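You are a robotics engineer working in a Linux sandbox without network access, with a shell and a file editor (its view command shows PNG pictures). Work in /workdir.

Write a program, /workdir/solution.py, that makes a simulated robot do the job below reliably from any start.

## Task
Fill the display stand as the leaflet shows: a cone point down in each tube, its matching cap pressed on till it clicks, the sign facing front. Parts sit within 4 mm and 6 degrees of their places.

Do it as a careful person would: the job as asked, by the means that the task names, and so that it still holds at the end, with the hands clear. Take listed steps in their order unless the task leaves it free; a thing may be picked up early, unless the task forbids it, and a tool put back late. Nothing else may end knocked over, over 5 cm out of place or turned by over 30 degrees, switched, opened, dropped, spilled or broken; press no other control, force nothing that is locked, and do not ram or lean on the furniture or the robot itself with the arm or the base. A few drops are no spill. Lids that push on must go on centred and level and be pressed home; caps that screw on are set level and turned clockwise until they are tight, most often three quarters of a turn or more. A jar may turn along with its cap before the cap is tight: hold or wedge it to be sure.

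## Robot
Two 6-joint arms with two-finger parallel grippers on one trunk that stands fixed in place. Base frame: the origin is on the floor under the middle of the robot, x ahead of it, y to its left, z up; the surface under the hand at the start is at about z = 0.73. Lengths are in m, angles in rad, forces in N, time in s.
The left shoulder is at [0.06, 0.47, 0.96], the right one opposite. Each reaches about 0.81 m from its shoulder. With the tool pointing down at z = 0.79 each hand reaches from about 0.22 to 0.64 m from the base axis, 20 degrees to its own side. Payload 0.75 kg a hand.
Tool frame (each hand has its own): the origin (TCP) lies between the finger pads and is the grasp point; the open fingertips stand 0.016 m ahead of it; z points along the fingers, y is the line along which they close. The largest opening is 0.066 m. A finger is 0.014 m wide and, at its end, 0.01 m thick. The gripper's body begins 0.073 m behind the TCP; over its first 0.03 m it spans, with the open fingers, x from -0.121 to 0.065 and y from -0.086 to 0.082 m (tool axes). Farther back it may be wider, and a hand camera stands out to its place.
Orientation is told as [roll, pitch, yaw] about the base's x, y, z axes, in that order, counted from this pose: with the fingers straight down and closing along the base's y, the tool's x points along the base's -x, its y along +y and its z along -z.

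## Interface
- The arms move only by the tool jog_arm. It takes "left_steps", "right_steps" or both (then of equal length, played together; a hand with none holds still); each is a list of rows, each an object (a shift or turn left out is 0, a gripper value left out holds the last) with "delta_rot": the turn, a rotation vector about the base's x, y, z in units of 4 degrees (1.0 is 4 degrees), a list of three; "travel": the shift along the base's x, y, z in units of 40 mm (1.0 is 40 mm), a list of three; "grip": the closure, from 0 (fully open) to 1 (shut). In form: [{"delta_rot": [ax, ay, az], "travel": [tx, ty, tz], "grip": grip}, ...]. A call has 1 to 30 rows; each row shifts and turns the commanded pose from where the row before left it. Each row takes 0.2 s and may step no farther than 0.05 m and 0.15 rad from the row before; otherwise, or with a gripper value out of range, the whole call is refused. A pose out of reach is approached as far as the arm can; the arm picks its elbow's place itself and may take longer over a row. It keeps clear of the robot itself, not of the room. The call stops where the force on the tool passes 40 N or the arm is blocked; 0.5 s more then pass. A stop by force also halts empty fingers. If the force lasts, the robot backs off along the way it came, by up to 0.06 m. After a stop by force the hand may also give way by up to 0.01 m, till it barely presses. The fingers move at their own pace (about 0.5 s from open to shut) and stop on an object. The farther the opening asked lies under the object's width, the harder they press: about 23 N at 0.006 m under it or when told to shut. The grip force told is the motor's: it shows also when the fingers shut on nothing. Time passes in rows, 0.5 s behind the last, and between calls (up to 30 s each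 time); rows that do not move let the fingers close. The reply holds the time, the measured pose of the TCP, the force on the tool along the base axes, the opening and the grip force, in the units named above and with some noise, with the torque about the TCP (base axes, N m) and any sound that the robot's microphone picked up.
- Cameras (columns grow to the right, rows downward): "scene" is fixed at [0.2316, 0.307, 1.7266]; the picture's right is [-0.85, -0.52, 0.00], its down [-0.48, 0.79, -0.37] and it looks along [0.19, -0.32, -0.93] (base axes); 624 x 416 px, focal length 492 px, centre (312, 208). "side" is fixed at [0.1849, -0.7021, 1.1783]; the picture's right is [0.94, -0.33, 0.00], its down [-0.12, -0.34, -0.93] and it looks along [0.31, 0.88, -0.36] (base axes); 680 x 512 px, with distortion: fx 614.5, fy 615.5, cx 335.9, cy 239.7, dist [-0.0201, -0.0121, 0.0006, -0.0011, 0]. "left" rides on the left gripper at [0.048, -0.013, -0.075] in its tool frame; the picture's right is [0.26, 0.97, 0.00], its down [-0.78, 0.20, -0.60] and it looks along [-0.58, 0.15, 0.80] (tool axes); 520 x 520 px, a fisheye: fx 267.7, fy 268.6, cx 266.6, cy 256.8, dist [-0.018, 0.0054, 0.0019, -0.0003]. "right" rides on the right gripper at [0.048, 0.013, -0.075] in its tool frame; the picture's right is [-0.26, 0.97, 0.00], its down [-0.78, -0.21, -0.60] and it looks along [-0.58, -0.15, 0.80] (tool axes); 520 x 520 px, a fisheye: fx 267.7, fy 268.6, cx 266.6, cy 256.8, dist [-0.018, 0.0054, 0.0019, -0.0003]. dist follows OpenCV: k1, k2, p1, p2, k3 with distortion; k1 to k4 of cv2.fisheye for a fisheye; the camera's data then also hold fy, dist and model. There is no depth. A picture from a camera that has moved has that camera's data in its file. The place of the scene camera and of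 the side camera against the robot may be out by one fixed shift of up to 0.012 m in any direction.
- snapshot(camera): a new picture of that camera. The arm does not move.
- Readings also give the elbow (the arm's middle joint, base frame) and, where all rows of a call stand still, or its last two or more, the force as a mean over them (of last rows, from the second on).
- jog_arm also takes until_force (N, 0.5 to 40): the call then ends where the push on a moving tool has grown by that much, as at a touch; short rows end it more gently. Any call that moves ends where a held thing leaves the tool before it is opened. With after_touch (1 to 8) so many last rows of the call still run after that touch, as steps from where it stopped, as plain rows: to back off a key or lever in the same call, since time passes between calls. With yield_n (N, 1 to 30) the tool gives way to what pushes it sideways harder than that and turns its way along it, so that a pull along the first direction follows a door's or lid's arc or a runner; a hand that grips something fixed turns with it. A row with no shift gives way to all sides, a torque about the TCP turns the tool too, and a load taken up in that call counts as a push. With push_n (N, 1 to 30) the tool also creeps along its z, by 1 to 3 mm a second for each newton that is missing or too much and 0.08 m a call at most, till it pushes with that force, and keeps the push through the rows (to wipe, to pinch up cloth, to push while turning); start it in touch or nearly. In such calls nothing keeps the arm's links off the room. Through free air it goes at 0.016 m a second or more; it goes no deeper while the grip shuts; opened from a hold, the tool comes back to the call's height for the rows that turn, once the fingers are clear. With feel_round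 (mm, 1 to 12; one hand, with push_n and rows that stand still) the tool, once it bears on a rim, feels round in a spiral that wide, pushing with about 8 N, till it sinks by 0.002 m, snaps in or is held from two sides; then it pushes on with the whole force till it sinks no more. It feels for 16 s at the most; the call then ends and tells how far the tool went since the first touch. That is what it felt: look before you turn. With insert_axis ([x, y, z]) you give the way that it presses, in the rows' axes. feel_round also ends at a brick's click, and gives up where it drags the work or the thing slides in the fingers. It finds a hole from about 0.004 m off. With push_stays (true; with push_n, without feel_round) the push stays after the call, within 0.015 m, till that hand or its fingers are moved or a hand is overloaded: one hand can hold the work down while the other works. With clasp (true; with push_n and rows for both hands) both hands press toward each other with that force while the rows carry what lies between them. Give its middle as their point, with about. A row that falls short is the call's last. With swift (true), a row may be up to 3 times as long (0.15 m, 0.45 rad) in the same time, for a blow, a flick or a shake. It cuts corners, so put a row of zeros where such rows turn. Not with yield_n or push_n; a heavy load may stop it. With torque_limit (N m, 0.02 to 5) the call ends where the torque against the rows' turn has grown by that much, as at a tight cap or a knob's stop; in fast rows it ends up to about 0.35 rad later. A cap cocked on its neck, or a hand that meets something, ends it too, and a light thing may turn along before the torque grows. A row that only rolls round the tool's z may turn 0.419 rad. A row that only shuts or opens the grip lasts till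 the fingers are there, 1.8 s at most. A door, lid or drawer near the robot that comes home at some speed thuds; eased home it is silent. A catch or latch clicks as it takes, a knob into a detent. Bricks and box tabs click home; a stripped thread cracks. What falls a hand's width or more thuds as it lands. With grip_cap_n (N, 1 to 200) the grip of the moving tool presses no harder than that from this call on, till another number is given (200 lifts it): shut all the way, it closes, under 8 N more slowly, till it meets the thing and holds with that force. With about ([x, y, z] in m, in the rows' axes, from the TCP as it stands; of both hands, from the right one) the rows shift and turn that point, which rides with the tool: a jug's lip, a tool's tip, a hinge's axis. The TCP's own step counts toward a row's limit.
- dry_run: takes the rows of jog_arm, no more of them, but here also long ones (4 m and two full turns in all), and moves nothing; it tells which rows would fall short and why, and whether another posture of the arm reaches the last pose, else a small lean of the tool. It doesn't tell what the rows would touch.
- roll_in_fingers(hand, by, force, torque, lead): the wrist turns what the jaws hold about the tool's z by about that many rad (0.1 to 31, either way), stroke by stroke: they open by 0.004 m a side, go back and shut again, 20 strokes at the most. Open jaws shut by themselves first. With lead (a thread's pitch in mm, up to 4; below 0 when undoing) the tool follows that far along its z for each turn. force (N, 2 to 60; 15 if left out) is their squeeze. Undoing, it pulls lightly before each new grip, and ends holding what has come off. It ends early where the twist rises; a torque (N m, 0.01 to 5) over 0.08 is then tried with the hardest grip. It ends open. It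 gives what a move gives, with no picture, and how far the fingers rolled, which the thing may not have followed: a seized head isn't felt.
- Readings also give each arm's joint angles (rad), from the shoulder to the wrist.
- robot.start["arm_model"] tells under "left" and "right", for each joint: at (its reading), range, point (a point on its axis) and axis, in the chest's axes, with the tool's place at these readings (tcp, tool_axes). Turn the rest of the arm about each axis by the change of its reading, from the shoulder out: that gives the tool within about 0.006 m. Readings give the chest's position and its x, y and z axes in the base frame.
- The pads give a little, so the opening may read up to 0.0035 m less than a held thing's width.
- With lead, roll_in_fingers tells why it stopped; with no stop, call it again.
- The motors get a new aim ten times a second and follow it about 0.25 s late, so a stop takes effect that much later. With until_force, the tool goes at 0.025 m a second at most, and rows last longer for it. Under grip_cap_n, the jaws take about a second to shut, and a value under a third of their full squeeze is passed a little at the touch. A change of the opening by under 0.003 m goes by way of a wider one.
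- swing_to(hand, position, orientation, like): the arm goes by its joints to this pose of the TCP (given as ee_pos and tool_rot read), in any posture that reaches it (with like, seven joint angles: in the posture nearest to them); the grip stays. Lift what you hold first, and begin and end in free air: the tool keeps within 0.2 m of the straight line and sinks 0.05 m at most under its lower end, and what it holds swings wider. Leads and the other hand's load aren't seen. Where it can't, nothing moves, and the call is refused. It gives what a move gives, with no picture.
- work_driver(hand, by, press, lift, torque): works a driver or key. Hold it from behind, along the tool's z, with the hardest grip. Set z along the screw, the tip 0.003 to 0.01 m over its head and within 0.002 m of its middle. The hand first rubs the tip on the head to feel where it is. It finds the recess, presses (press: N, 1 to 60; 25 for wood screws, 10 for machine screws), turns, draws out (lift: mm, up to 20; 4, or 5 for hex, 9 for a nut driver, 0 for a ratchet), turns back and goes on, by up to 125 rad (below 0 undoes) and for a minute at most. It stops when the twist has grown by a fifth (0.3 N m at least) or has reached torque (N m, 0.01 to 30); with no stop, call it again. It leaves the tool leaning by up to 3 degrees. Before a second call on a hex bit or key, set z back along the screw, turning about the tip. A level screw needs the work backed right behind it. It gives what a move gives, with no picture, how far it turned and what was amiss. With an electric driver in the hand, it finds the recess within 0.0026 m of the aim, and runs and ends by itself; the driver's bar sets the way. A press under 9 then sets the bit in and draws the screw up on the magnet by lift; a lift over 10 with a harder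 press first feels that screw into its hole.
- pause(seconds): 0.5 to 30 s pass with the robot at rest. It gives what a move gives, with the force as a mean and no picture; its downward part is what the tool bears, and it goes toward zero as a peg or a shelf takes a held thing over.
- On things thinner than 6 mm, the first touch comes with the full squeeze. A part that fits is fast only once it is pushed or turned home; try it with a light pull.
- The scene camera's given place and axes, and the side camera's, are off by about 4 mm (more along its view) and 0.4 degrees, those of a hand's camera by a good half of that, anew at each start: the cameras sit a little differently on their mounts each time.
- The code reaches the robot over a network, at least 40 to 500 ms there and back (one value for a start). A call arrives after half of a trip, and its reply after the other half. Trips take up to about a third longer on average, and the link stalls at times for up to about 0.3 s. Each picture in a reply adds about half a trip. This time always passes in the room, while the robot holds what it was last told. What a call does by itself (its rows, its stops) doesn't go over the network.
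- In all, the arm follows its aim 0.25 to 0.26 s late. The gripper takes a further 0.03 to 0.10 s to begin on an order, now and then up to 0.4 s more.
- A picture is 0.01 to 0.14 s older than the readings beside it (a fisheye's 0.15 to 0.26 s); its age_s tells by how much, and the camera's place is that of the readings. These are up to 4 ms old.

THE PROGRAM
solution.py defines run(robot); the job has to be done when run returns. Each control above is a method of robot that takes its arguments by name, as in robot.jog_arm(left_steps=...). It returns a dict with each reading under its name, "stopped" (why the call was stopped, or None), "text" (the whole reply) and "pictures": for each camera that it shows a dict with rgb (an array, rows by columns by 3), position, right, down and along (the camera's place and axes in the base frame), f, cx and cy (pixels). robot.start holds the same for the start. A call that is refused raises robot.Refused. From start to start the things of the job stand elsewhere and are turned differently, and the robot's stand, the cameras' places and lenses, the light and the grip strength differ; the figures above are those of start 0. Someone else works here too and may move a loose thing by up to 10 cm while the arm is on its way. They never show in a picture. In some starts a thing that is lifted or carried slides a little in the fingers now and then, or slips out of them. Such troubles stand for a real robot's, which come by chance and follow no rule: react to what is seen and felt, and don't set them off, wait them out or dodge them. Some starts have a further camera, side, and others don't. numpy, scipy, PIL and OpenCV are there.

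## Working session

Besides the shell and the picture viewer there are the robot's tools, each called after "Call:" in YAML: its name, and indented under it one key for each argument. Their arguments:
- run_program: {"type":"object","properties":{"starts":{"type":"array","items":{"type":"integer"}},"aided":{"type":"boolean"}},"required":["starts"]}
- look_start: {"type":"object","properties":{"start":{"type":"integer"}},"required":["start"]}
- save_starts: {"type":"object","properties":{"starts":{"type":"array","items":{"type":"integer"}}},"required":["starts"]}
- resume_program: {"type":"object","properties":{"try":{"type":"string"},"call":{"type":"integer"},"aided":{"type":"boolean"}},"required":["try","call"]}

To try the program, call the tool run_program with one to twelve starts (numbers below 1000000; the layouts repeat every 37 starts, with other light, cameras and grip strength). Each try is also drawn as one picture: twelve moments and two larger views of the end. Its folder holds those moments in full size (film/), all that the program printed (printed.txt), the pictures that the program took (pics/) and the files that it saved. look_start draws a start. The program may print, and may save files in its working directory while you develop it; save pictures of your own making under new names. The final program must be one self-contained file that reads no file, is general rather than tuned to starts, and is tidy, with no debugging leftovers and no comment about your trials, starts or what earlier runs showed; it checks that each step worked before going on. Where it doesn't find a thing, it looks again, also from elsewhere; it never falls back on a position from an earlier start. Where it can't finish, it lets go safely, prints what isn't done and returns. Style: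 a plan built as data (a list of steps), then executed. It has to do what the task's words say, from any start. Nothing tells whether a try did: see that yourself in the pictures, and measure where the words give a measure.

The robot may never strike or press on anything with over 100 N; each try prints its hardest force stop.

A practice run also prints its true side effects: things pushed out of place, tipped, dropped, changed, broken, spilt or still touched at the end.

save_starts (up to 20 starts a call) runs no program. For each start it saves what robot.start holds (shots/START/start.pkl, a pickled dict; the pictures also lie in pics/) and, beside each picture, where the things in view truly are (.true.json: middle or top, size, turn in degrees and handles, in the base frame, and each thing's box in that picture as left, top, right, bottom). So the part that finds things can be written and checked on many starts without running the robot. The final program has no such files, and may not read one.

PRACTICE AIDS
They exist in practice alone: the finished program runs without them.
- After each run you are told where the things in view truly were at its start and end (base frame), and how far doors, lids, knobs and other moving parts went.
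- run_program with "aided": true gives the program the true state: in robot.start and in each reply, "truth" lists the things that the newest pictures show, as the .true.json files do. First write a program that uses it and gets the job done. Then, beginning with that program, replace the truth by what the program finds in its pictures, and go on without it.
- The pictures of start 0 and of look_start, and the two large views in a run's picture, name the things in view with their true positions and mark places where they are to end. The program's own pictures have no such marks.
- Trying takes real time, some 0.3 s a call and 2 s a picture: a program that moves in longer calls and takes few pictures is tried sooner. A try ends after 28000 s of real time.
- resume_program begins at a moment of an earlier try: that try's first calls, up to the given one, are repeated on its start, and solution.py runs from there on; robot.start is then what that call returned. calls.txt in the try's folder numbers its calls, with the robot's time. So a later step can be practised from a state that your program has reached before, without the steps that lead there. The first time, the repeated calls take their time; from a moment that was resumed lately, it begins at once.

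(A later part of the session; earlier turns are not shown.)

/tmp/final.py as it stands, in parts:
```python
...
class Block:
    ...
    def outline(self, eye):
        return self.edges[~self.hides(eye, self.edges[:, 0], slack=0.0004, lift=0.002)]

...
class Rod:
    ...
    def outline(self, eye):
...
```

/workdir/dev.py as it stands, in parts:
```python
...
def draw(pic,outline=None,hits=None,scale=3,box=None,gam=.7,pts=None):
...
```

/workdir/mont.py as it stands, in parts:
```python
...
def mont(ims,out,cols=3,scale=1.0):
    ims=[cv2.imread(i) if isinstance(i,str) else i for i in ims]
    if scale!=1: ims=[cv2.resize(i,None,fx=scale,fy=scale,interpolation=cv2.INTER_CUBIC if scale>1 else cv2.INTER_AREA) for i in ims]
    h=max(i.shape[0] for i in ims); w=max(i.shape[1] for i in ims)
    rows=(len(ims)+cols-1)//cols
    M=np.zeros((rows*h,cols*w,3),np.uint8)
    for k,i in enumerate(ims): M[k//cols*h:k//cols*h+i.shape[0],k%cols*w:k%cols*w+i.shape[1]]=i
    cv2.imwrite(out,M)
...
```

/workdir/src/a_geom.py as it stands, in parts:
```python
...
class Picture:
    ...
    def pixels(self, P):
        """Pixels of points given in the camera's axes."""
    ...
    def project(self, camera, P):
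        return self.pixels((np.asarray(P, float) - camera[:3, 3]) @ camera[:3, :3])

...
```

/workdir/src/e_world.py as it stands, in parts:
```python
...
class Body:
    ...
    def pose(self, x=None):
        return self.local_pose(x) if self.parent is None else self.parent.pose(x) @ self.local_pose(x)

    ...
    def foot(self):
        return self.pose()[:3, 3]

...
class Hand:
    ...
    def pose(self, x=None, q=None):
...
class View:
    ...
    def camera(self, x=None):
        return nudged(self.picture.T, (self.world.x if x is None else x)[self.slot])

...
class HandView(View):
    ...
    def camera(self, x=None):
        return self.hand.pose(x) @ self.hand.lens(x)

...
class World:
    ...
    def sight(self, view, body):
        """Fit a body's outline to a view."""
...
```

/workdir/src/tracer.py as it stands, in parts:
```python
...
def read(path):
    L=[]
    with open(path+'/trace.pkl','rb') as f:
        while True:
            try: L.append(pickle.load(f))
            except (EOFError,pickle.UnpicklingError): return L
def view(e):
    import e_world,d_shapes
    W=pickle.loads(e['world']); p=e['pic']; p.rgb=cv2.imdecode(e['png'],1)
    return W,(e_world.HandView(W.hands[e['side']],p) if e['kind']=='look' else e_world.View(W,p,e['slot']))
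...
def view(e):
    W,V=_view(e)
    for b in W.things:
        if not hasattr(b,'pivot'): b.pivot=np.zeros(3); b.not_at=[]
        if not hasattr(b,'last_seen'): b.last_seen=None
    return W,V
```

Call:
run_program:
  starts: [118,121,123,124,125,129,131,132,134,145,147,148]

```text
start 118: the program ran to its end; ended at 837 s after 402 calls; force stops 0; side effects: none; picture: runs/020_start118/film.png
truly, at the start (base frame, m): display stand middle [0.362, 0.084, 0.758], turned -80.0 degrees; clear tube middle [0.432, 0.334, 0.795], turned -82.0 degrees; brown cone middle [0.366, -0.127, 0.792], turned -93.0 degrees; clear tube middle [0.438, 0.289, 0.795], turned -82.0 degrees; white cone middle [0.276, -0.121, 0.792], turned -93.0 degrees; clear tube middle [0.445, 0.243, 0.795], turned -82.0 degrees; pink cone middle [0.321, -0.124, 0.792], turned -93.0 degrees; clear tube middle [0.477, 0.341, 0.795], turned -82.0 degrees; brown cone middle [0.364, -0.165, 0.792], turned -93.0 degrees; clear tube middle [0.484, 0.295, 0.795], turned -82.0 degrees; white cone middle [0.274, -0.159, 0.792], turned -93.0 degrees; clear tube middle [0.49, 0.25, 0.795], turned -82.0 degrees; pink cone middle [0.319, -0.162, 0.792], turned -93.0 degrees; sign middle [0.372, -0.294, 0.757], turned -113.0 degrees; brown cap middle [0.202, 0.17, 0.738], turned -70.0 degrees; white cap middle [0.343, 0.37, 0.738], turned -105.0 degrees
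truly, at the end (base frame, m): display stand middle [0.362, 0.084, 0.758], turned -80.0 degrees; clear tube middle [0.358, 0.036, 0.797], turned -104.0 degrees; brown cone middle [0.389, 0.136, 0.816], turned -52.0 degrees; clear tube middle [0.35, 0.082, 0.797], turned -104.0 degrees; white cone middle [0.35, 0.083, 0.797], turned -46.0 degrees; clear tube middle [0.342, 0.127, 0.797], turned -101.0 degrees; pink cone middle [0.356, 0.037, 0.797], turned -103.0 degrees; clear tube middle [0.405, 0.045, 0.816], turned -104.0 degrees; brown cone middle [0.341, 0.127, 0.796], turned -127.0 degrees; clear tube middle [0.397, 0.09, 0.816], turned -90.0 degrees; white cone middle [0.395, 0.089, 0.817], turned -92.0 degrees; clear tube middle [0.389, 0.136, 0.816], turned -105.0 degrees; pink cone middle [0.404, 0.043, 0.817], turned -43.0 degrees; sign middle [0.314, 0.077, 0.757], turned -80.0 degrees; brown cap middle [0.389, 0.136, 0.873], turned 82.0 degrees; white cap middle [0.35, 0.082, 0.853], turned -112.0 degrees
stand a tube in hole 6: the tube rack is not where it was
press a white cap on tube 5: the arm fell short
press a white cap on tube 5: the arm fell short
press a white cap on tube 5: the arm fell short
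done

start 121: the program ran to its end; ended at 788 s after 335 calls; force stops 0; side effects: none; picture: runs/020_start121/film.png
truly, at the start (base frame, m): display stand middle [0.365, 0.074, 0.758], turned -3.0 degrees; clear tube middle [0.5, 0.149, 0.795], turned -94.0 degrees; brown cone middle [0.421, -0.072, 0.792], turned -78.0 degrees; clear tube middle [0.497, 0.103, 0.795], turned -94.0 degrees; white cone middle [0.333, -0.09, 0.792], turned -78.0 degrees; clear tube middle [0.494, 0.057, 0.795], turned -94.0 degrees; pink cone middle [0.377, -0.081, 0.792], turned -78.0 degrees; clear tube middle [0.546, 0.146, 0.795], turned -94.0 degrees; brown cone middle [0.429, -0.109, 0.792], turned -78.0 degrees; clear tube middle [0.543, 0.1, 0.795], turned -94.0 degrees; white cone middle [0.341, -0.128, 0.792], turned -78.0 degrees; clear tube middle [0.54, 0.054, 0.795], turned -94.0 degrees; pink cone middle [0.385, -0.118, 0.792], turned -78.0 degrees; sign middle [0.503, -0.299, 0.757], turned -75.0 degrees; brown cap middle [0.236, 0.057, 0.738], turned -88.0 degrees; white cap middle [0.415, 0.257, 0.738], turned -78.0 degrees
truly, at the end (base frame, m): display stand middle [0.365, 0.074, 0.758], turned -3.0 degrees; clear tube middle [0.411, 0.06, 0.797], turned -98.0 degrees; brown cone middle [0.32, 0.111, 0.816], turned -92.0 degrees; clear tube middle [0.364, 0.061, 0.797], turned -98.0 degrees; white cone middle [0.364, 0.06, 0.796], turned -110.0 degrees; clear tube middle [0.412, 0.108, 0.817], turned -98.0 degrees; pink cone middle [0.41, 0.059, 0.796], turned -40.0 degrees; clear tube middle [0.318, 0.064, 0.797], turned -110.0 degrees; brown cone middle [0.318, 0.063, 0.797], turned -61.0 degrees; clear tube middle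 [0.366, 0.109, 0.817], turned -122.0 degrees; white cone middle [0.366, 0.109, 0.816], turned -84.0 degrees; clear tube middle [0.32, 0.112, 0.817], turned -63.0 degrees; pink cone middle [0.412, 0.107, 0.816], turned -94.0 degrees; sign middle [0.503, -0.299, 0.757], turned -75.0 degrees; brown cap middle [0.318, 0.064, 0.853], turned -127.0 degrees; white cap middle [0.364, 0.061, 0.853], turned -93.0 degrees
press a pink cap on tube 6: the pink cap is not where it was
press a pink cap on tube 6: the pink cap is not where it was
press a pink cap on tube 6: the pink cap is not where it was
press a pink cap on tube 6: the pink cap is not where it was
press a pink cap on tube 6: the pink cap is not where it was
not done: press a pink cap on tube 6; press a white cap on tube 5; press a brown cap on tube 4; tell the sign's front; stand the sign in its slot

start 123: the program ran to its end; ended at 779 s after 380 calls; force stops 0; side effects: none; picture: runs/020_start123/film.png
truly, at the start (base frame, m): display stand middle [0.496, 0.1, 0.758], turned -84.0 degrees; clear tube middle [0.634, 0.374, 0.795], turned -92.0 degrees; brown cone middle [0.506, -0.066, 0.792], turned -91.0 degrees; clear tube middle [0.632, 0.328, 0.795], turned -92.0 degrees; white cone middle [0.416, -0.064, 0.792], turned -91.0 degrees; clear tube middle [0.63, 0.282, 0.795], turned -92.0 degrees; pink cone middle [0.461, -0.065, 0.792], turned -91.0 degrees; clear tube middle [0.68, 0.372, 0.795], turned -92.0 degrees; brown cone middle [0.505, -0.104, 0.792], turned -91.0 degrees; clear tube middle [0.678, 0.326, 0.795], turned -92.0 degrees; white cone middle [0.415, -0.102, 0.792], turned -91.0 degrees; clear tube middle [0.676, 0.28, 0.795], turned -92.0 degrees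; pink cone middle [0.46, -0.103, 0.792], turned -91.0 degrees; sign middle [0.491, -0.25, 0.757], turned -85.0 degrees; brown cap middle [0.39, 0.232, 0.738], turned -86.0 degrees; white cap middle [0.448, 0.402, 0.738], turned -94.0 degrees
truly, at the end (base frame, m): display stand middle [0.496, 0.101, 0.758], turned -84.0 degrees; clear tube middle [0.489, 0.054, 0.797], turned -97.0 degrees; brown cone middle [0.525, 0.151, 0.816], turned -122.0 degrees; clear tube middle [0.484, 0.099, 0.797], turned -94.0 degrees; white cone middle [0.484, 0.101, 0.796], turned -101.0 degrees; clear tube middle [0.479, 0.145, 0.797], turned -119.0 degrees; pink cone middle [0.489, 0.056, 0.797], turned -127.0 degrees; clear tube middle [0.537, 0.059, 0.816], turned -106.0 degrees; brown cone middle [0.477, 0.145, 0.797], turned -146.0 degrees; clear tube middle [0.532, 0.105, 0.816], turned -118.0 degrees; white cone middle [0.533, 0.103, 0.817], turned -127.0 degrees; clear tube middle [0.526, 0.151, 0.816], turned -132.0 degrees; pink cone middle [0.536, 0.06, 0.816], turned -105.0 degrees; sign middle [0.448, 0.095, 0.757], turned -84.0 degrees; brown cap middle [0.526, 0.151, 0.873], turned -110.0 degrees; white cap middle [0.484, 0.099, 0.853], turned -117.0 degrees
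done

start 124: the program ran to its end; ended at 1005 s after 440 calls; force stops 0; side effects: none; picture: runs/020_start124/film.png
truly, at the start (base frame, m): display stand middle [0.556, 0.018, 0.758], turned -178.0 degrees; clear tube middle [0.504, 0.265, 0.795], turned -94.0 degrees; brown cone middle [0.42, -0.097, 0.792], turned -116.0 degrees; clear tube middle [0.501, 0.219, 0.795], turned -94.0 degrees; white cone middle [0.339, -0.057, 0.792], turned -116.0 degrees; clear tube middle [0.497, 0.174, 0.795], turned -94.0 degrees; pink cone middle [0.379, -0.077, 0.792], turned -116.0 degrees; clear tube middle [0.55, 0.262, 0.795], turned -94.0 degrees; brown cone middle [0.403, -0.131, 0.792], turned -116.0 degrees; clear tube middle [0.547, 0.216, 0.795], turned -94.0 degrees; white cone middle [0.322, -0.092, 0.792], turned -116.0 degrees; clear tube middle [0.543, 0.17, 0.795], turned -94.0 degrees; pink cone middle [0.362, -0.111, 0.792], turned -116.0 degrees; sign middle [0.56, -0.216, 0.757], turned -104.0 degrees; brown cap middle [0.298, 0.073, 0.738], turned -96.0 degrees; white cap middle [0.293, 0.277, 0.738], turned 14.0 degrees
truly, at the end (base frame, m): display stand middle [0.556, 0.018, 0.758], turned -179.0 degrees; clear tube middle [0.509, 0.029, 0.797], turned -90.0 degrees; brown cone middle [0.602, -0.015, 0.817], turned 139.0 degrees; clear tube middle [0.51, -0.018, 0.816], turned -178.0 degrees; white cone middle [0.555, 0.029, 0.796], turned -55.0 degrees; clear tube middle [0.601, 0.032, 0.797], turned 178.0 degrees; pink cone middle [0.509, 0.028, 0.796], turned -70.0 degrees; clear tube middle [0.602, -0.017, 0.816], turned -42.0 degrees; brown cone middle [0.602, 0.035, 0.797], turned 177.0 degrees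; clear tube middle [0.556, -0.017, 0.816], turned -34.0 degrees; white cone middle [0.557, -0.016, 0.817], turned -126.0 degrees; clear tube middle [0.555, 0.03, 0.797], turned -180.0 degrees; pink cone middle [0.51, -0.019, 0.816], turned -118.0 degrees; sign middle [0.555, 0.067, 0.757], turned -179.0 degrees; brown cap middle [0.601, 0.032, 0.853], turned 25.0 degrees; white cap middle [0.556, -0.017, 0.873], turned -104.0 degrees
stand a tube in hole 2: the tube has missed its hole
stand a tube in hole 2: the tube has slid in the fingers
press a brown cap on tube 4: the brown cap is not where it was
press a brown cap on tube 4: the brown cap is not where it was
done

start 125: the program ran to its end; ended at 831 s after 426 calls; force stops 0; side effects: none; picture: runs/020_start125/film.png
truly, at the start (base frame, m): display stand middle [0.549, 0.034, 0.758], turned 50.0 degrees; clear tube middle [0.639, 0.354, 0.795], turned -109.0 degrees; brown cone middle [0.526, -0.114, 0.792], turned -83.0 degrees; clear tube middle [0.624, 0.311, 0.795], turned -109.0 degrees; white cone middle [0.437, -0.126, 0.792], turned -83.0 degrees; clear tube middle [0.609, 0.267, 0.795], turned -109.0 degrees; pink cone middle [0.481, -0.12, 0.792], turned -83.0 degrees; clear tube middle [0.682, 0.339, 0.795], turned -109.0 degrees; brown cone middle [0.531, -0.152, 0.792], turned -83.0 degrees; clear tube middle [0.667, 0.296, 0.795], turned -109.0 degrees; white cone middle [0.442, -0.164, 0.792], turned -83.0 degrees; clear tube middle [0.652, 0.252, 0.795], turned -109.0 degrees; pink cone middle [0.486, -0.158, 0.792], turned -83.0 degrees; sign middle [0.524, -0.289, 0.757], turned -111.0 degrees; brown cap middle [0.449, 0.199, 0.738], turned -110.0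 degrees; white cap middle [0.528, 0.328, 0.738], turned -101.0 degrees
truly, at the end (base frame, m): display stand middle [0.55, 0.035, 0.758], turned 51.0 degrees; clear tube middle [0.529, -0.009, 0.797], turned -95.0 degrees; brown cone middle [0.53, -0.01, 0.796], turned -2.0 degrees; clear tube middle [0.559, 0.027, 0.797], turned -106.0 degrees; white cone middle [0.559, 0.028, 0.796], turned -78.0 degrees; clear tube middle [0.493, 0.022, 0.816], turned -118.0 degrees; pink cone middle [0.587, 0.062, 0.796], turned -92.0 degrees; clear tube middle [0.588, 0.062, 0.797], turned -119.0 degrees; brown cone middle [0.492, 0.021, 0.817], turned -29.0 degrees; clear tube middle [0.551, 0.093, 0.816], turned -131.0 degrees; white cone middle [0.521, 0.057, 0.816], turned 15.0 degrees; clear tube middle [0.522, 0.057, 0.816], turned -130.0 degrees; pink cone middle [0.55, 0.093, 0.816], turned -133.0 degrees; sign middle [0.587, 0.004, 0.757], turned 50.0 degrees; brown cap middle [0.493, 0.022, 0.873], turned -73.0 degrees; white cap middle [0.559, 0.027, 0.853], turned -63.0 degrees
stand a tube in hole 6: the tube has slid in the fingers
press a pink cap on tube 6: the pink cap is not where it was
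done

start 129: the program ran to its end; ended at 790 s after 390 calls; force stops 0; side effects: none; picture: runs/020_start129/film.png
truly, at the start (base frame, m): display stand middle [0.29, 0.029, 0.758], turned -10.0 degrees; clear tube middle [0.447, 0.264, 0.795], turned -73.0 degrees; brown cone middle [0.512, -0.125, 0.792], turned -103.0 degrees; clear tube middle [0.46, 0.22, 0.795], turned -73.0 degrees; white cone middle [0.424, -0.105, 0.792], turned -103.0 degrees; clear tube middle [0.474, 0.177, 0.795], turned -73.0 degrees; pink cone middle [0.468, -0.115, 0.792], turned -103.0 degrees; clear tube middle [0.491, 0.278, 0.795], turned -73.0 degrees; brown cone middle [0.504, -0.162, 0.792], turned -103.0 degrees; clear tube middle [0.504, 0.234, 0.795], turned -73.0 degrees; white cone middle [0.416, -0.142, 0.792], turned -103.0 degrees; clear tube middle [0.518, 0.19, 0.795], turned -73.0 degrees; pink cone middle [0.46, -0.152, 0.792], turned -103.0 degrees; sign middle [0.268, -0.288, 0.757], turned -93.0 degrees; brown cap middle [0.207, 0.167, 0.738], turned -103.0 degrees; white cap middle [0.209, 0.261, 0.738], turned -108.0 degrees
truly, at the end (base frame, m): display stand middle [0.29, 0.029, 0.758], turned -10.0 degrees; clear tube middle [0.333, 0.009, 0.797], turned -108.0 degrees; brown cone middle [0.248, 0.074, 0.817], turned -53.0 degrees; clear tube middle [0.242, 0.026, 0.797], turned -117.0 degrees; white cone middle [0.294, 0.064, 0.817], turned -94.0 degrees; clear tube middle [0.296, 0.064, 0.816], turned -106.0 degrees; pink cone middle [0.339, 0.057, 0.817], turned -108.0 degrees; clear tube middle [0.287, 0.016, 0.797], turned -106.0 degrees; brown cone middle [0.24, 0.025, 0.797], turned -68.0 degrees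; clear tube middle [0.34, 0.056, 0.816], turned -106.0 degrees; white cone middle [0.285, 0.017, 0.797], turned -81.0 degrees; clear tube middle [0.25, 0.073, 0.816], turned -106.0 degrees; pink cone middle [0.332, 0.01, 0.796], turned -74.0 degrees; sign middle [0.281, -0.019, 0.757], turned -10.0 degrees; brown cap middle [0.25, 0.073, 0.873], turned 23.0 degrees; white cap middle [0.296, 0.064, 0.873], turned 2.0 degrees
stand a tube in hole 3: the tube has slid in the fingers
done

start 131: the program ran to its end; ended at 970 s after 459 calls; force stops 0; side effects: none; picture: runs/020_start131/film.png
truly, at the start (base frame, m): display stand middle [0.458, 0.089, 0.758], turned 42.0 degrees; clear tube middle [0.555, 0.355, 0.795], turned -111.0 degrees; brown cone middle [0.555, -0.072, 0.792], turned -95.0 degrees; clear tube middle [0.538, 0.312, 0.795], turned -111.0 degrees; white cone middle [0.466, -0.064, 0.792], turned -95.0 degrees; clear tube middle [0.521, 0.269, 0.795], turned -111.0 degrees; pink cone middle [0.511, -0.068, 0.792], turned -95.0 degrees; clear tube middle [0.598, 0.338, 0.795], turned -111.0 degrees; brown cone middle [0.552, -0.11, 0.792], turned -95.0 degrees; clear tube middle [0.581, 0.295, 0.795], turned -111.0 degrees; white cone middle [0.462, -0.102, 0.792], turned -95.0 degrees; clear tube middle [0.564, 0.252, 0.795], turned -111.0 degrees; pink cone middle [0.507, -0.106, 0.792], turned -95.0 degrees; sign middle [0.57, -0.222, 0.757], turned -126.0 degrees; brown cap middle [0.376, 0.25, 0.738], turned -118.0 degrees; white cap middle [0.318, 0.288, 0.738], turned -98.0 degrees
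truly, at the end (base frame, m): display stand middle [0.458, 0.09, 0.758], turned 42.0 degrees; clear tube middle [0.432, 0.05, 0.797], turned -137.0 degrees; brown cone middle [0.399, 0.084, 0.817], turned -86.0 degrees; clear tube middle [0.466, 0.08, 0.797], turned -173.0 degrees; white cone middle [0.465, 0.081, 0.796], turned -124.0 degrees; clear tube middle [0.5, 0.112, 0.797], turned -175.0 degrees; pink cone middle [0.468, 0.147, 0.816], turned -42.0 degrees; clear tube middle [0.399, 0.085, 0.816], turned -141.0 degrees; brown cone middle [0.433, 0.052, 0.797], turned -106.0 degrees; clear tube middle [0.433, 0.116, 0.816], turned -174.0 degrees; white cone middle [0.434, 0.116, 0.816], turned -161.0 degrees; clear tube middle [0.468, 0.147, 0.816], turned -176.0 degrees; sign middle [0.49, 0.054, 0.757], turned 42.0 degrees; brown cap middle [0.432, 0.05, 0.853], turned -147.0 degrees; white cap middle [0.433, 0.116, 0.873], turned -102.0 degrees; pink cap middle [0.468, 0.147, 0.873], turned -86.0 degrees
press a white cap on tube 2: the white cap is not where it was
done

start 132: the program ran to its end; ended at 228 s after 71 calls; force stops 0; side effects: none; picture: runs/020_start132/film.png
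truly, at the start (base frame, m): display stand middle [0.504, 0.03, 0.758], turned 89.0 degrees; clear tube middle [0.564, 0.294, 0.795], turned -104.0 degrees; brown cone middle [0.411, -0.151, 0.792], turned -111.0 degrees; clear tube middle [0.553, 0.25, 0.795], turned -104.0 degrees; white cone middle [0.327, -0.119, 0.792], turned -111.0 degrees; clear tube middle [0.542, 0.205, 0.795], turned -104.0 degrees; pink cone middle [0.369, -0.135, 0.792], turned -111.0 degrees; clear tube middle [0.609, 0.283, 0.795], turned -104.0 degrees; brown cone middle [0.397, -0.187, 0.792], turned -111.0 degrees; clear tube middle [0.598, 0.239, 0.795], turned -104.0 degrees; white cone middle [0.313, -0.154, 0.792], turned -111.0 degrees; clear tube middle [0.587, 0.194, 0.795], turned -104.0 degrees; pink cone middle [0.355, -0.17, 0.792], turned -111.0 degrees; sign middle [0.523, -0.241, 0.757], turned -108.0 degrees; brown cap middle [0.327, 0.173, 0.738], turned -128.0 degrees; white cap middle [0.467, 0.229, 0.738], turned -98.0 degrees
truly, at the end (base frame, m): display stand middle [0.504, 0.03, 0.758], turned 89.0 degrees; clear tube middle [0.564, 0.295, 0.795], turned -104.0 degrees; brown cone middle [0.411, -0.151, 0.792], turned -111.0 degrees; clear tube middle [0.553, 0.25, 0.795], turned -104.0 degrees; white cone middle [0.327, -0.119, 0.792], turned -111.0 degrees; clear tube middle [0.311, -0.026, 0.788], turned -128.0 degrees; pink cone middle [0.369, -0.135, 0.792], turned -111.0 degrees; clear tube middle [0.609, 0.283, 0.795], turned -104.0 degrees; brown cone middle [0.397, -0.187, 0.792], turned -111.0 degrees; clear tube middle [0.598, 0.239, 0.795], turned -104.0 degrees; white cone middle [0.313, -0.154, 0.792], turned -111.0 degrees; clear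 tube middle [0.586, 0.194, 0.795], turned -104.0 degrees; pink cone middle [0.355, -0.17, 0.792], turned -111.0 degrees; sign middle [0.523, -0.241, 0.757], turned -108.0 degrees; brown cap middle [0.327, 0.173, 0.738], turned -128.0 degrees; white cap middle [0.467, 0.229, 0.738], turned -98.0 degrees
stand a tube in hole 1: the tube has slid in the fingers
stand a tube in hole 1: the tube is not seen in the other hand
stand a tube in hole 1: the tube is not seen in the other hand
stand a tube in hole 1: the jaws have missed the tube
stand a tube in hole 1: the tube has missed its hole
not done: stand a tube in hole 1; stand a tube in hole 2; stand a tube in hole 3; stand a tube in hole 4; stand a tube in hole 5; stand a tube in hole 6; tell the cones' colours; put a pink cone in tube 3; put a white cone in tube 2; put a brown cone in tube 1; put a pink cone in tube 6; put a white cone in tube 5; put a brown cone in tube 4; press a brown cap on tube 1; press a white cap on tube 2; press a pink cap on tube 3; press a brown cap on tube 4; press a white cap on tube 5; press a pink cap on tube 6; tell the sign's front; stand the sign in its slot

start 134: the program crashed; ended at 485 s after 196 calls; force stops 0; side effects: none; picture: runs/020_start134/film.png
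truly, at the start (base frame, m): display stand middle [0.558, -0.013, 0.758], turned -87.0 degrees; clear tube middle [0.619, 0.212, 0.795], turned -76.0 degrees; brown cone middle [0.573, -0.152, 0.792], turned -85.0 degrees; clear tube middle [0.63, 0.167, 0.795], turned -76.0 degrees; white cone middle [0.483, -0.16, 0.792], turned -85.0 degrees; clear tube middle [0.642, 0.123, 0.795], turned -76.0 degrees; pink cone middle [0.528, -0.156, 0.792], turned -85.0 degrees; clear tube middle [0.663, 0.223, 0.795], turned -76.0 degrees; brown cone middle [0.576, -0.19, 0.792], turned -85.0 degrees; clear tube middle [0.675, 0.179, 0.795], turned -76.0 degrees; white cone middle [0.486, -0.198, 0.792], turned -85.0 degrees; clear tube middle [0.686, 0.134, 0.795], turned -76.0 degrees; pink cone middle [0.531, -0.194, 0.792], turned -85.0 degrees; sign middle [0.555, -0.302, 0.757], turned -54.0 degrees; brown cap middle [0.504, 0.12, 0.738], turned -122.0 degrees; white cap middle [0.622, 0.308, 0.738], turned -101.0 degrees
truly, at the end (base frame, m): display stand middle [0.557, -0.014, 0.758], turned -88.0 degrees; clear tube middle [0.545, -0.06, 0.797], turned -64.0 degrees; brown cone middle [0.573, -0.152, 0.792], turned -85.0 degrees; clear tube middle [0.545, -0.013, 0.797], turned -73.0 degrees; white cone middle [0.483, -0.16, 0.792], turned -85.0 degrees; clear tube middle [0.593, -0.012, 0.817], turned -79.0 degrees; pink cone middle [0.528, -0.156, 0.792], turned -85.0 degrees; clear tube middle [0.544, 0.032, 0.797], turned -83.0 degrees; brown cone middle [0.576, -0.19, 0.792], turned -85.0 degrees; clear tube middle [0.594, -0.059, 0.817], turned -172.0 degrees; white cone middle [0.486, -0.198, 0.792], turned -85.0 degrees; clear tube middle [0.813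, 0.046, 0.74], turned -2.0 degrees; pink cone middle [0.531, -0.194, 0.792], turned -85.0 degrees; sign middle [0.555, -0.302, 0.757], turned -54.0 degrees; brown cap middle [0.504, 0.12, 0.738], turned -122.0 degrees; white cap middle [0.622, 0.308, 0.738], turned -101.0 degrees
stand a tube in hole 6: the tube has missed its hole
stand a tube in hole 4: the tube catches on the rim
stand a tube in hole 4: the tube is not in its place
Traceback (most recent call last):
  File "/workdir/src/j_job.py", line 428, in run
    left = left + [Step("fill the stand", None)] if left else execute(job, filling_steps(job))
                                                              ~~~~~~~^^^^^^^^^^^^^^^^^^^^^^^^^
  File "/workdir/src/j_job.py", line 422, in execute
    return list(itertools.dropwhile(lambda step: attempt(job, step), steps))
  File "/workdir/src/j_job.py", line 422, in <lambda>
    return list(itertools.dropwhile(lambda step: attempt(job, step), steps))
                                                 ~~~~~~~^^^^^^^^^^^
  File "/workdir/src/j_job.py", line 411, in attempt
    step.action(*step.args)
    ~~~~~~~~~~~^^^^^^^^^^^^
  File "/workdir/src/j_job.py", line 352, in install
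    {TUBE: self.set_tube, CONE: self.set_cone, CAP: self.set_cap, SIGN: self.set_sign}[shape](seat)
    ~~~~~~~~~~~~~~~~~~~~~~~~~~~~~~~~~~~~~~~~~~~~~~~~~~~~~~~~~~~~~~~~~~~~~~~~~~~~~~~~~~~~~~~~~^^^^^^
  File "/workdir/src/j_job.py", line 250, in set_tube
    carry = self.bring(self.fetch(TUBE, None, self.stand, places), self.stand, places)
                       ~~~~~~~~~~^^^^^^^^^^^^^^^^^^^^^^^^^^^^^^^^
  File "/workdir/src/j_job.py", line 67, in fetch
    self.seek(loose, any)
    ~~~~~~~~~^^^^^^^^^^^^
  File "/workdir/src/i_cell.py", line 153, in seek
    find(view, body)
    ~~~~^^^^^^^^^^^^
  File "/workdir/src/f_find.py", line 150, in find
    for score, T in search(view, *marks(body), area):
                                  ~~~~~^^^^^^
  File "/workdir/src/f_find.py", line 131, in marks
    return shape.top_edges, shape.patches, np.arange(0, 2 * np.pi / shape.symmetry, np.pi / 36)
           ^^^^^^^^^^^^^^^
AttributeError: 'Rod' object has no attribute 'top_edges'

start 145: the program ran to its end; ended at 894 s after 423 calls; force stops 0; side effects: none; picture: runs/020_start145/film.png
truly, at the start (base frame, m): display stand middle [0.38, 0.075, 0.758], turned -120.0 degrees; clear tube middle [0.449, 0.388, 0.795], turned -83.0 degrees; brown cone middle [0.416, -0.068, 0.792], turned -89.0 degrees; clear tube middle [0.454, 0.343, 0.795], turned -83.0 degrees; white cone middle [0.326, -0.07, 0.792], turned -89.0 degrees; clear tube middle [0.46, 0.297, 0.795], turned -83.0 degrees; pink cone middle [0.371, -0.069, 0.792], turned -89.0 degrees; clear tube middle [0.494, 0.394, 0.795], turned -83.0 degrees; brown cone middle [0.417, -0.106, 0.792], turned -89.0 degrees; clear tube middle [0.5, 0.348, 0.795], turned -83.0 degrees; white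 cone middle [0.327, -0.108, 0.792], turned -89.0 degrees; clear tube middle [0.506, 0.303, 0.795], turned -83.0 degrees; pink cone middle [0.372, -0.107, 0.792], turned -89.0 degrees; sign middle [0.406, -0.209, 0.757], turned -121.0 degrees; brown cap middle [0.208, 0.212, 0.738], turned -113.0 degrees; white cap middle [0.389, 0.31, 0.738], turned -89.0 degrees
truly, at the end (base frame, m): display stand middle [0.377, 0.077, 0.758], turned -120.0 degrees; clear tube middle [0.344, 0.043, 0.797], turned -105.0 degrees; brown cone middle [0.431, 0.099, 0.817], turned -125.0 degrees; clear tube middle [0.366, 0.083, 0.797], turned -116.0 degrees; white cone middle [0.365, 0.083, 0.797], turned -110.0 degrees; clear tube middle [0.39, 0.123, 0.797], turned -132.0 degrees; pink cone middle [0.345, 0.044, 0.796], turned -97.0 degrees; clear tube middle [0.408, 0.059, 0.816], turned -120.0 degrees; brown cone middle [0.39, 0.123, 0.796], turned -122.0 degrees; clear tube middle [0.432, 0.099, 0.816], turned -113.0 degrees; white cone middle [0.407, 0.06, 0.816], turned -92.0 degrees; clear tube middle [0.386, 0.019, 0.816], turned -97.0 degrees; pink cone middle [0.385, 0.019, 0.816], turned -84.0 degrees; sign middle [0.336, 0.102, 0.757], turned -120.0 degrees; brown cap middle [0.39, 0.123, 0.853], turned -14.0 degrees; white cap middle [0.366, 0.083, 0.853], turned -133.0 degrees
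press a brown cap on tube 1: the brown cap is not where it was
press a brown cap on tube 1: the brown cap is not where it was
stand the sign in its slot: the sign catches on the rim
done

start 147: the program ran to its end; ended at 856 s after 410 calls; force stops 0; side effects: none; picture: runs/020_start147/film.png
truly, at the start (base frame, m): display stand middle [0.48, 0.086, 0.758], turned 35.0 degrees; clear tube middle [0.511, 0.335, 0.795], turned -63.0 degrees; brown cone middle [0.401, -0.06, 0.792], turned -66.0 degrees; clear tube middle [0.532, 0.294, 0.795], turned -63.0 degrees; white cone middle [0.319, -0.097, 0.792], turned -66.0 degrees; clear tube middle [0.553, 0.253, 0.795], turned -63.0 degrees; pink cone middle [0.36, -0.079, 0.792], turned -66.0 degrees; clear tube middle [0.552, 0.356, 0.795], turned -63.0 degrees; brown cone middle [0.416, -0.095, 0.792], turned -66.0 degrees; clear tube middle [0.573, 0.315, 0.795], turned -63.0 degrees; white cone middle [0.334, -0.132, 0.792], turned -66.0 degrees; clear tube middle [0.594, 0.275, 0.795], turned -63.0 degrees; pink cone middle [0.375, -0.113, 0.792], turned -66.0 degrees; sign middle [0.528, -0.179, 0.757], turned -97.0 degrees; brown cap middle [0.297, 0.134, 0.738], turned 151.0 degrees; white cap middle [0.292, 0.325, 0.738], turned -105.0 degrees
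truly, at the end (base frame, m): display stand middle [0.48, 0.086, 0.758], turned 35.0 degrees; clear tube middle [0.45, 0.049, 0.797], turned -96.0 degrees; brown cone middle [0.449, 0.05, 0.797], turned -76.0 degrees; clear tube middle [0.422, 0.088, 0.816], turned -92.0 degrees; white cone middle [0.489, 0.074, 0.797], turned -41.0 degrees; clear tube middle [0.524, 0.103, 0.797], turned -76.0 degrees; pink cone middle [0.526, 0.104, 0.797], turned -46.0 degrees; clear tube middle [0.497, 0.142, 0.816], turned -82.0 degrees; brown cone middle [0.421, 0.09, 0.817], turned -2.0 degrees; clear tube middle [0.459, 0.115, 0.816], turned -94.0 degrees; white cone middle [0.459, 0.116, 0.816], turned -47.0 degrees; clear tube middle [0.488, 0.076, 0.797], turned -69.0 degrees; pink cone middle [0.497, 0.142, 0.816], turned -45.0 degrees; sign middle [0.508, 0.046, 0.757], turned 35.0 degrees; brown cap middle [0.45, 0.049, 0.853], turned 163.0 degrees; white cap middle [0.459, 0.115, 0.873], turned -120.0 degrees
put a pink cone in tube 6: the stand is not where it was
done

start 148: the program ran to its end; ended at 991 s after 480 calls; force stops 0; side effects: none; picture: runs/020_start148/film.png
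truly, at the start (base frame, m): display stand middle [0.431, 0.054, 0.758], turned -172.0 degrees; clear tube middle [0.58, 0.376, 0.795], turned -113.0 degrees; brown cone middle [0.45, -0.069, 0.792], turned -61.0 degrees; clear tube middle [0.562, 0.333, 0.795], turned -113.0 degrees; white cone middle [0.371, -0.112, 0.792], turned -61.0 degrees; clear tube middle [0.545, 0.291, 0.795], turned -113.0 degrees; pink cone middle [0.411, -0.09, 0.792], turned -61.0 degrees; clear tube middle [0.622, 0.358, 0.795], turned -113.0 degrees; brown cone middle [0.468, -0.102, 0.792], turned -61.0 degrees; clear tube middle [0.605, 0.316, 0.795], turned -113.0 degrees; white cone middle [0.389, -0.145, 0.792], turned -61.0 degrees; clear tube middle [0.587, 0.273, 0.795], turned -113.0 degrees; pink cone middle [0.429, -0.124, 0.792], turned -61.0 degrees; sign middle [0.624, -0.186, 0.757], turned -123.0 degrees; brown cap middle [0.483, 0.157, 0.738], turned 143.0 degrees; white cap middle [0.47, 0.37, 0.738], turned -109.0 degrees
truly, at the end (base frame, m): display stand middle [0.432, 0.048, 0.758], turned -174.0 degrees; clear tube middle [0.385, 0.055, 0.797], turned -151.0 degrees; brown cone middle [0.481, 0.016, 0.816], turned -34.0 degrees; clear tube middle [0.43, 0.061, 0.797], turned -176.0 degrees; white cone middle [0.432, 0.061, 0.797], turned 16.0 degrees; clear tube middle [0.476, 0.065, 0.797], turned -175.0 degrees; pink cone middle [0.384, 0.054, 0.796], turned 1.0 degrees; clear tube middle [0.39, 0.007, 0.816], turned -150.0 degrees; brown cone middle [0.475, 0.066, 0.797], turned -116.0 degrees; clear tube middle [0.436, 0.013, 0.816], turned 171.0 degrees; white cone middle [0.436, 0.015, 0.817], turned -91.0 degrees; clear tube middle [0.481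, 0.017, 0.816], turned -164.0 degrees; pink cone middle [0.388, 0.008, 0.817], turned -58.0 degrees; sign middle [0.427, 0.097, 0.757], turned -174.0 degrees; brown cap middle [0.476, 0.065, 0.853], turned 150.0 degrees; white cap middle [0.43, 0.061, 0.853], turned -139.0 degrees
stand a tube in hole 6: the tube has missed its hole
stand the sign in its slot: the sign won't stand upright
done
```

```bash
cd /workdir; for s in 121 124 125 131 145; do echo "--- $s"; grep -n -B9 "TROUBLE the .* cap is not where" runs/020_start$s/log.txt | grep -v "move\|stand 0\|rack 0\|holder 0" | cut -c1-130 | head -34; done
```

```text
--- 121
682-  look 94 left
684-    pink cap 0.65(0.62)/52 s0.5 x -7.0 -1.4 -0.0 0.0 0.0 0.0
685-    find pink cap 0.74*0.62/52 at [0.313 0.181]
686-    find pink cap 0.11*0.00/0 at [0.405 0.168]
687-    find pink cap 0.11*0.00/0 at [0.225 0.266]
688:TROUBLE the pink cap is not where it was (t705)
--
705-    find pink cap 0.11*0.00/0 at [0.403 0.167]
706-fetch pink cap cost 1.41 left tilt 20 at [ 0. -0. 13.] (t721)
708-  look 98 left
710-    pink cap 0.62(0.58)/52 s1.0 x 0.6 0.3 -0.0 0.0 0.0 0.0
711-    find pink cap 0.71*0.62/52 at [0.313 0.181]
712-    find pink cap 0.11*0.00/0 at [0.405 0.168]
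713-    find pink cap 0.11*1.00/24 at [0.24  0.266]
714:TROUBLE the pink cap is not where it was (t728)
--
731-    find pink cap 0.10*0.00/0 at [0.405 0.17 ]
732-fetch pink cap cost 1.41 left tilt 20 at [ 0. -0. 13.] (t744)
734-  look 102 left
736-    pink cap 0.63(0.60)/52 s0.8 x 0.6 0.2 -0.0 0.0 0.0 0.0
737-    find pink cap 0.73*0.58/52 at [0.313 0.181]
738-    find pink cap 0.11*1.00/24 at [0.241 0.266]
739-    find pink cap 0.11*0.00/0 at [0.226 0.266]
740:TROUBLE the pink cap is not where it was (t752)
--
757-    find pink cap 0.11*1.00/7 at [0.408 0.17 ]
758-fetch pink cap cost 1.41 left tilt 20 at [ 0. -0. 13.] (t768)
760-  look 106 left
762-    pink cap 0.73(0.70)/52 s1.2 x 1.1 0.2 -0.0 0.0 0.0 0.0
763-    find pink cap 0.72*0.72/52 at [0.313 0.181]
764-    find pink cap 0.11*0.00/0 at [0.405 0.168]
765-    find pink cap 0.11*1.00/24 at [0.24  0.266]
766:TROUBLE the pink cap is not where it was (t776)
767-fetch pink cap cost 1.41 left tilt 20 at [ 0. -0. 13.] (t776)
--- 124
796-  look 101 right
798-    brown cap 1.00(1.00)/18 s1.5 x -3.7 -8.2 0.0 0.0 0.0 -0.0
799-    find brown cap 0.47*1.00/19 at [0.359 0.156]
800-    find brown cap 0.17*0.19/52 at [0.244 0.219]
801-    find brown cap 0.15*0.22/52 at [0.244 0.241]
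802:TROUBLE the brown cap is not where it was (t735)
803-fetch brown cap cost 3.40 right tilt 45 at [ 0.  0. 13.] (t735)
805-  look 102 right
807-    brown cap 1.00(1.00)/14 s1.6 x -2.2 -3.2 0.0 0.0 0.0 -0.0
808-    find brown cap 0.38*1.00/14 at [0.356 0.154]
809-    find brown cap 0.18*0.17/52 at [0.244 0.219]
810-    find brown cap 0.15*0.16/52 at [0.246 0.241]
811:TROUBLE the brown cap is not where it was (t739)
--- 125
730-  look 101 left
732-    brown cap 0.83(0.85)/52 s1.2 x -0.2 0.4 -0.1 -2.7 -1.6 -0.0
733-== press a pink cap on tube 6 (t639)
734-fetch pink cap cost 1.32 left tilt 20 at [ 0. -0. 13.] (t639)
736-  look 102 left
737-    pink cap 0.00(0.00)/52 s0.1 x 10.3 -7.9 -0.0 0.0 -0.0 0.0
738-    find pink cap 0.80*0.89/52 at [0.445 0.1  ]
739:TROUBLE the pink cap is not where it was (t644)
--- 131
593-  look 83 left
594-    white cap 0.87(0.85)/52 s1.1 x -13.6 5.2 -0.0 -0.0 -0.0 0.0
596-  look 84 left
597-    white cap 0.65(0.66)/52 s1.1 x -13.6 5.0 -0.0 0.0 -0.0 0.0
598-    find white cap 0.90*0.67/52 at [0.319 0.29 ]
599-    find white cap 0.39*0.53/46 at [0.276 0.245]
600-    find white cap 0.38*0.16/52 at [0.266 0.265]
601:TROUBLE the white cap is not where it was (t571)
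--- 145
663-  look 94 left
664-    brown cap 0.88(0.91)/52 s0.4 x -14.3 5.1 0.0 0.0 -0.0 0.0
666-  look 95 left
669-    brown cap 0.00(0.00)/52 s0.2 x -14.3 5.1 0.0 0.0 -0.0 0.0
670-    find brown cap 0.45*0.96/28 at [0.411 0.225]
671-    find brown cap 0.39*0.96/28 at [0.398 0.228]
672:TROUBLE the brown cap is not where it was (t622)
674-fetch brown cap cost 2.03 left tilt 25 at [ 0.  0. 13.] (t625)
676-  look 96 left
677-    stand 1.00(1.00)/4 s0.1 x -3.4 -14.0 0.0 0.0 -0.0 -4.9
678-    brown cap 0.65(0.64)/52 s1.8 x -13.8 4.4 -0.0 0.0 0.0 -0.0
679-    find brown cap 0.78*0.71/52 at [0.205 0.215]
680:TROUBLE the brown cap is not where it was (t635)
```

```bash
cd /workdir; cat show.py; cat dump.py | head -30
```

```text
import sys
from exp import *
import tracer
def show(run,ns,box=(0,0,520,520),scale=1,cols=3,over=None,gam=.8):
    Lg=[e for e in tracer.read(glob.glob(f'runs/{run}')[0]) if e['kind'] in('look','room')]; ims=[]
    for n in ns:
        W,V=tracer.view(Lg[n]); pts=np.zeros((0,2))
        if over:
            C=V.camera()
            for b in W.bodies:
                if b.name in over:
                    T=b.pose(); o=b.shape.outline(apply(inv(T),C[:3,3])); pts=np.r_[pts,V.picture.project(C,apply(T,o[:,0]))]
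        im=draw(V.picture,pts=pts,scale=scale,box=box,gam=gam); cv2.putText(im,str(n),(5,20),0,.7,(0,255,255),2); ims.append(im)
    mont(ims,'v/m.png',cols)
if __name__=='__main__':
    a=sys.argv; show(a[1],eval(a[2]),**eval('dict(%s)'%(a[3] if len(a)>3 else '')))
import sys
from exp import *
L=tracer.read('runs/'+sys.argv[1]); a,b=float(sys.argv[2]),float(sys.argv[3])
for e in L:
    if e['kind']=='jog' and a<=e['t']<=b:
        r=e['reply']; h=e['side']; extra=[l for l in r['text'].split('\n') if not l.startswith(('left','right','t:','chest'))]
        print(e['t'],h[0],len(e['rows']),e['options'],'T',e['T'][:3,3].round(4),'cmd',e['command'][:3,3].round(3),'q',e['q'].round(2),r[h+'_force'],r[h+'_grip_width'],r['stopped'] or '',*extra)
```

```bash
cd /workdir; cat > multi.py <<'EOF'
import sys
from exp import *
import tracer
def frame(run,n,name,half=70,scale=3,gam=.8,which=None,fit=True):
    Lg=[e for e in tracer.read(glob.glob(f'runs/{run}')[0]) if e['kind'] in('look','room')]
    W,V=tracer.view(Lg[n]); C=V.camera()
    bs=[b for b in W.bodies if b.name==name]
    h=W.hands[Lg[n]['side']].pose()[:3,3]
    b=min(bs,key=lambda b:np.linalg.norm(b.top-h)-1*isinstance(b.parent,Hand)) if which is None else bs[which]
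    tr=builtins.trace; builtins.trace=lambda *a,**k:None
    s=W.sight(V,b)
    px=V.picture.pixels(s.outline[:,0]) if len(s.hits) else V.picture.project(C,b.foot[None])
    c=(px.min(0)+px.max(0))/2; x0,y0=np.clip(c-half,0,520-2*half).astype(int)
    im=draw(V.picture,pts=np.zeros((0,2)),scale=scale,box=(x0,y0,x0+2*half,y0+2*half),gam=gam)
    for p,hit in zip(px,s.hits): cv2.circle(im,tuple(int(v) for v in (p-[x0,y0]+.5)*scale),1,(0,255,0) if hit else (0,0,255),-1)
    cv2.putText(im,'%s:%d'%(run[-3:],n),(5,20),0,.6,(0,255,255),2); return im
import builtins
if __name__=='__main__':
    kw=eval('dict(%s)'%(sys.argv[2] if len(sys.argv)>2 else '')); cols=kw.pop('cols',4)
    mont([frame(*a,**kw) for a in eval(sys.argv[1])],'v/m.png',cols)
EOF
python multi.py "[('020*121',94,'pink cap'),('020*124',101,'brown cap'),('020*131',84,'white cap'),('020*145',96,'brown cap'),('020*145',95,'brown cap'),('020*125',102,'pink cap')]" "half=60,scale=3,cols=3"; sed -n 660,680p runs/020_start145/log.txt; grep -n "find pink" runs/020_start125/log.txt
```

```text
fetch brown cap cost 0.40 left tilt 0 at [ 0.  0. 13.] (t613)
   move l t616 miss 0.2 0.7 -0.0 w38.3
   move l t619 miss -0.1 -1.2 0.9 w38.3
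  look 94 left
    brown cap 0.88(0.91)/52 s0.4 x -14.3 5.1 0.0 0.0 -0.0 0.0
   move l t622 miss 0.2 0.7 0.6 w38.3
  look 95 left
    stand 0.94(0.97)/62 s0.7 x -3.4 -14.0 0.0 0.0 -0.0 -4.9
    tube rack 0.93(0.96)/28 s1.4 x -9.9 -8.6 -0.0 0.0 0.0 57.7
    brown cap 0.00(0.00)/52 s0.2 x -14.3 5.1 0.0 0.0 -0.0 0.0
    find brown cap 0.45*0.96/28 at [0.411 0.225]
    find brown cap 0.39*0.96/28 at [0.398 0.228]
TROUBLE the brown cap is not where it was (t622)
   move l t625 miss 0.5 0.6 -0.3 w38.3
fetch brown cap cost 2.03 left tilt 25 at [ 0.  0. 13.] (t625)
   move l t635 miss -0.5 0.3 0.0 w38.3
  look 96 left
    stand 1.00(1.00)/4 s0.1 x -3.4 -14.0 0.0 0.0 -0.0 -4.9
    brown cap 0.65(0.64)/52 s1.8 x -13.8 4.4 -0.0 0.0 0.0 -0.0
    find brown cap 0.78*0.71/52 at [0.205 0.215]
TROUBLE the brown cap is not where it was (t635)
26:    find pink cap 0.79*0.94/52 at [0.53  0.212]
27:    find pink cap 0.78*0.91/52 at [0.388 0.147]
28:    find pink cap 0.11*1.00/24 at [0.46 0.36]
35:    find pink cap 0.78*0.96/52 at [0.388 0.147]
36:    find pink cap 0.20*0.74/39 at [0.533 0.22 ]
37:    find pink cap 0.11*1.00/24 at [0.438 0.207]
738:    find pink cap 0.80*0.89/52 at [0.445 0.1  ]
```

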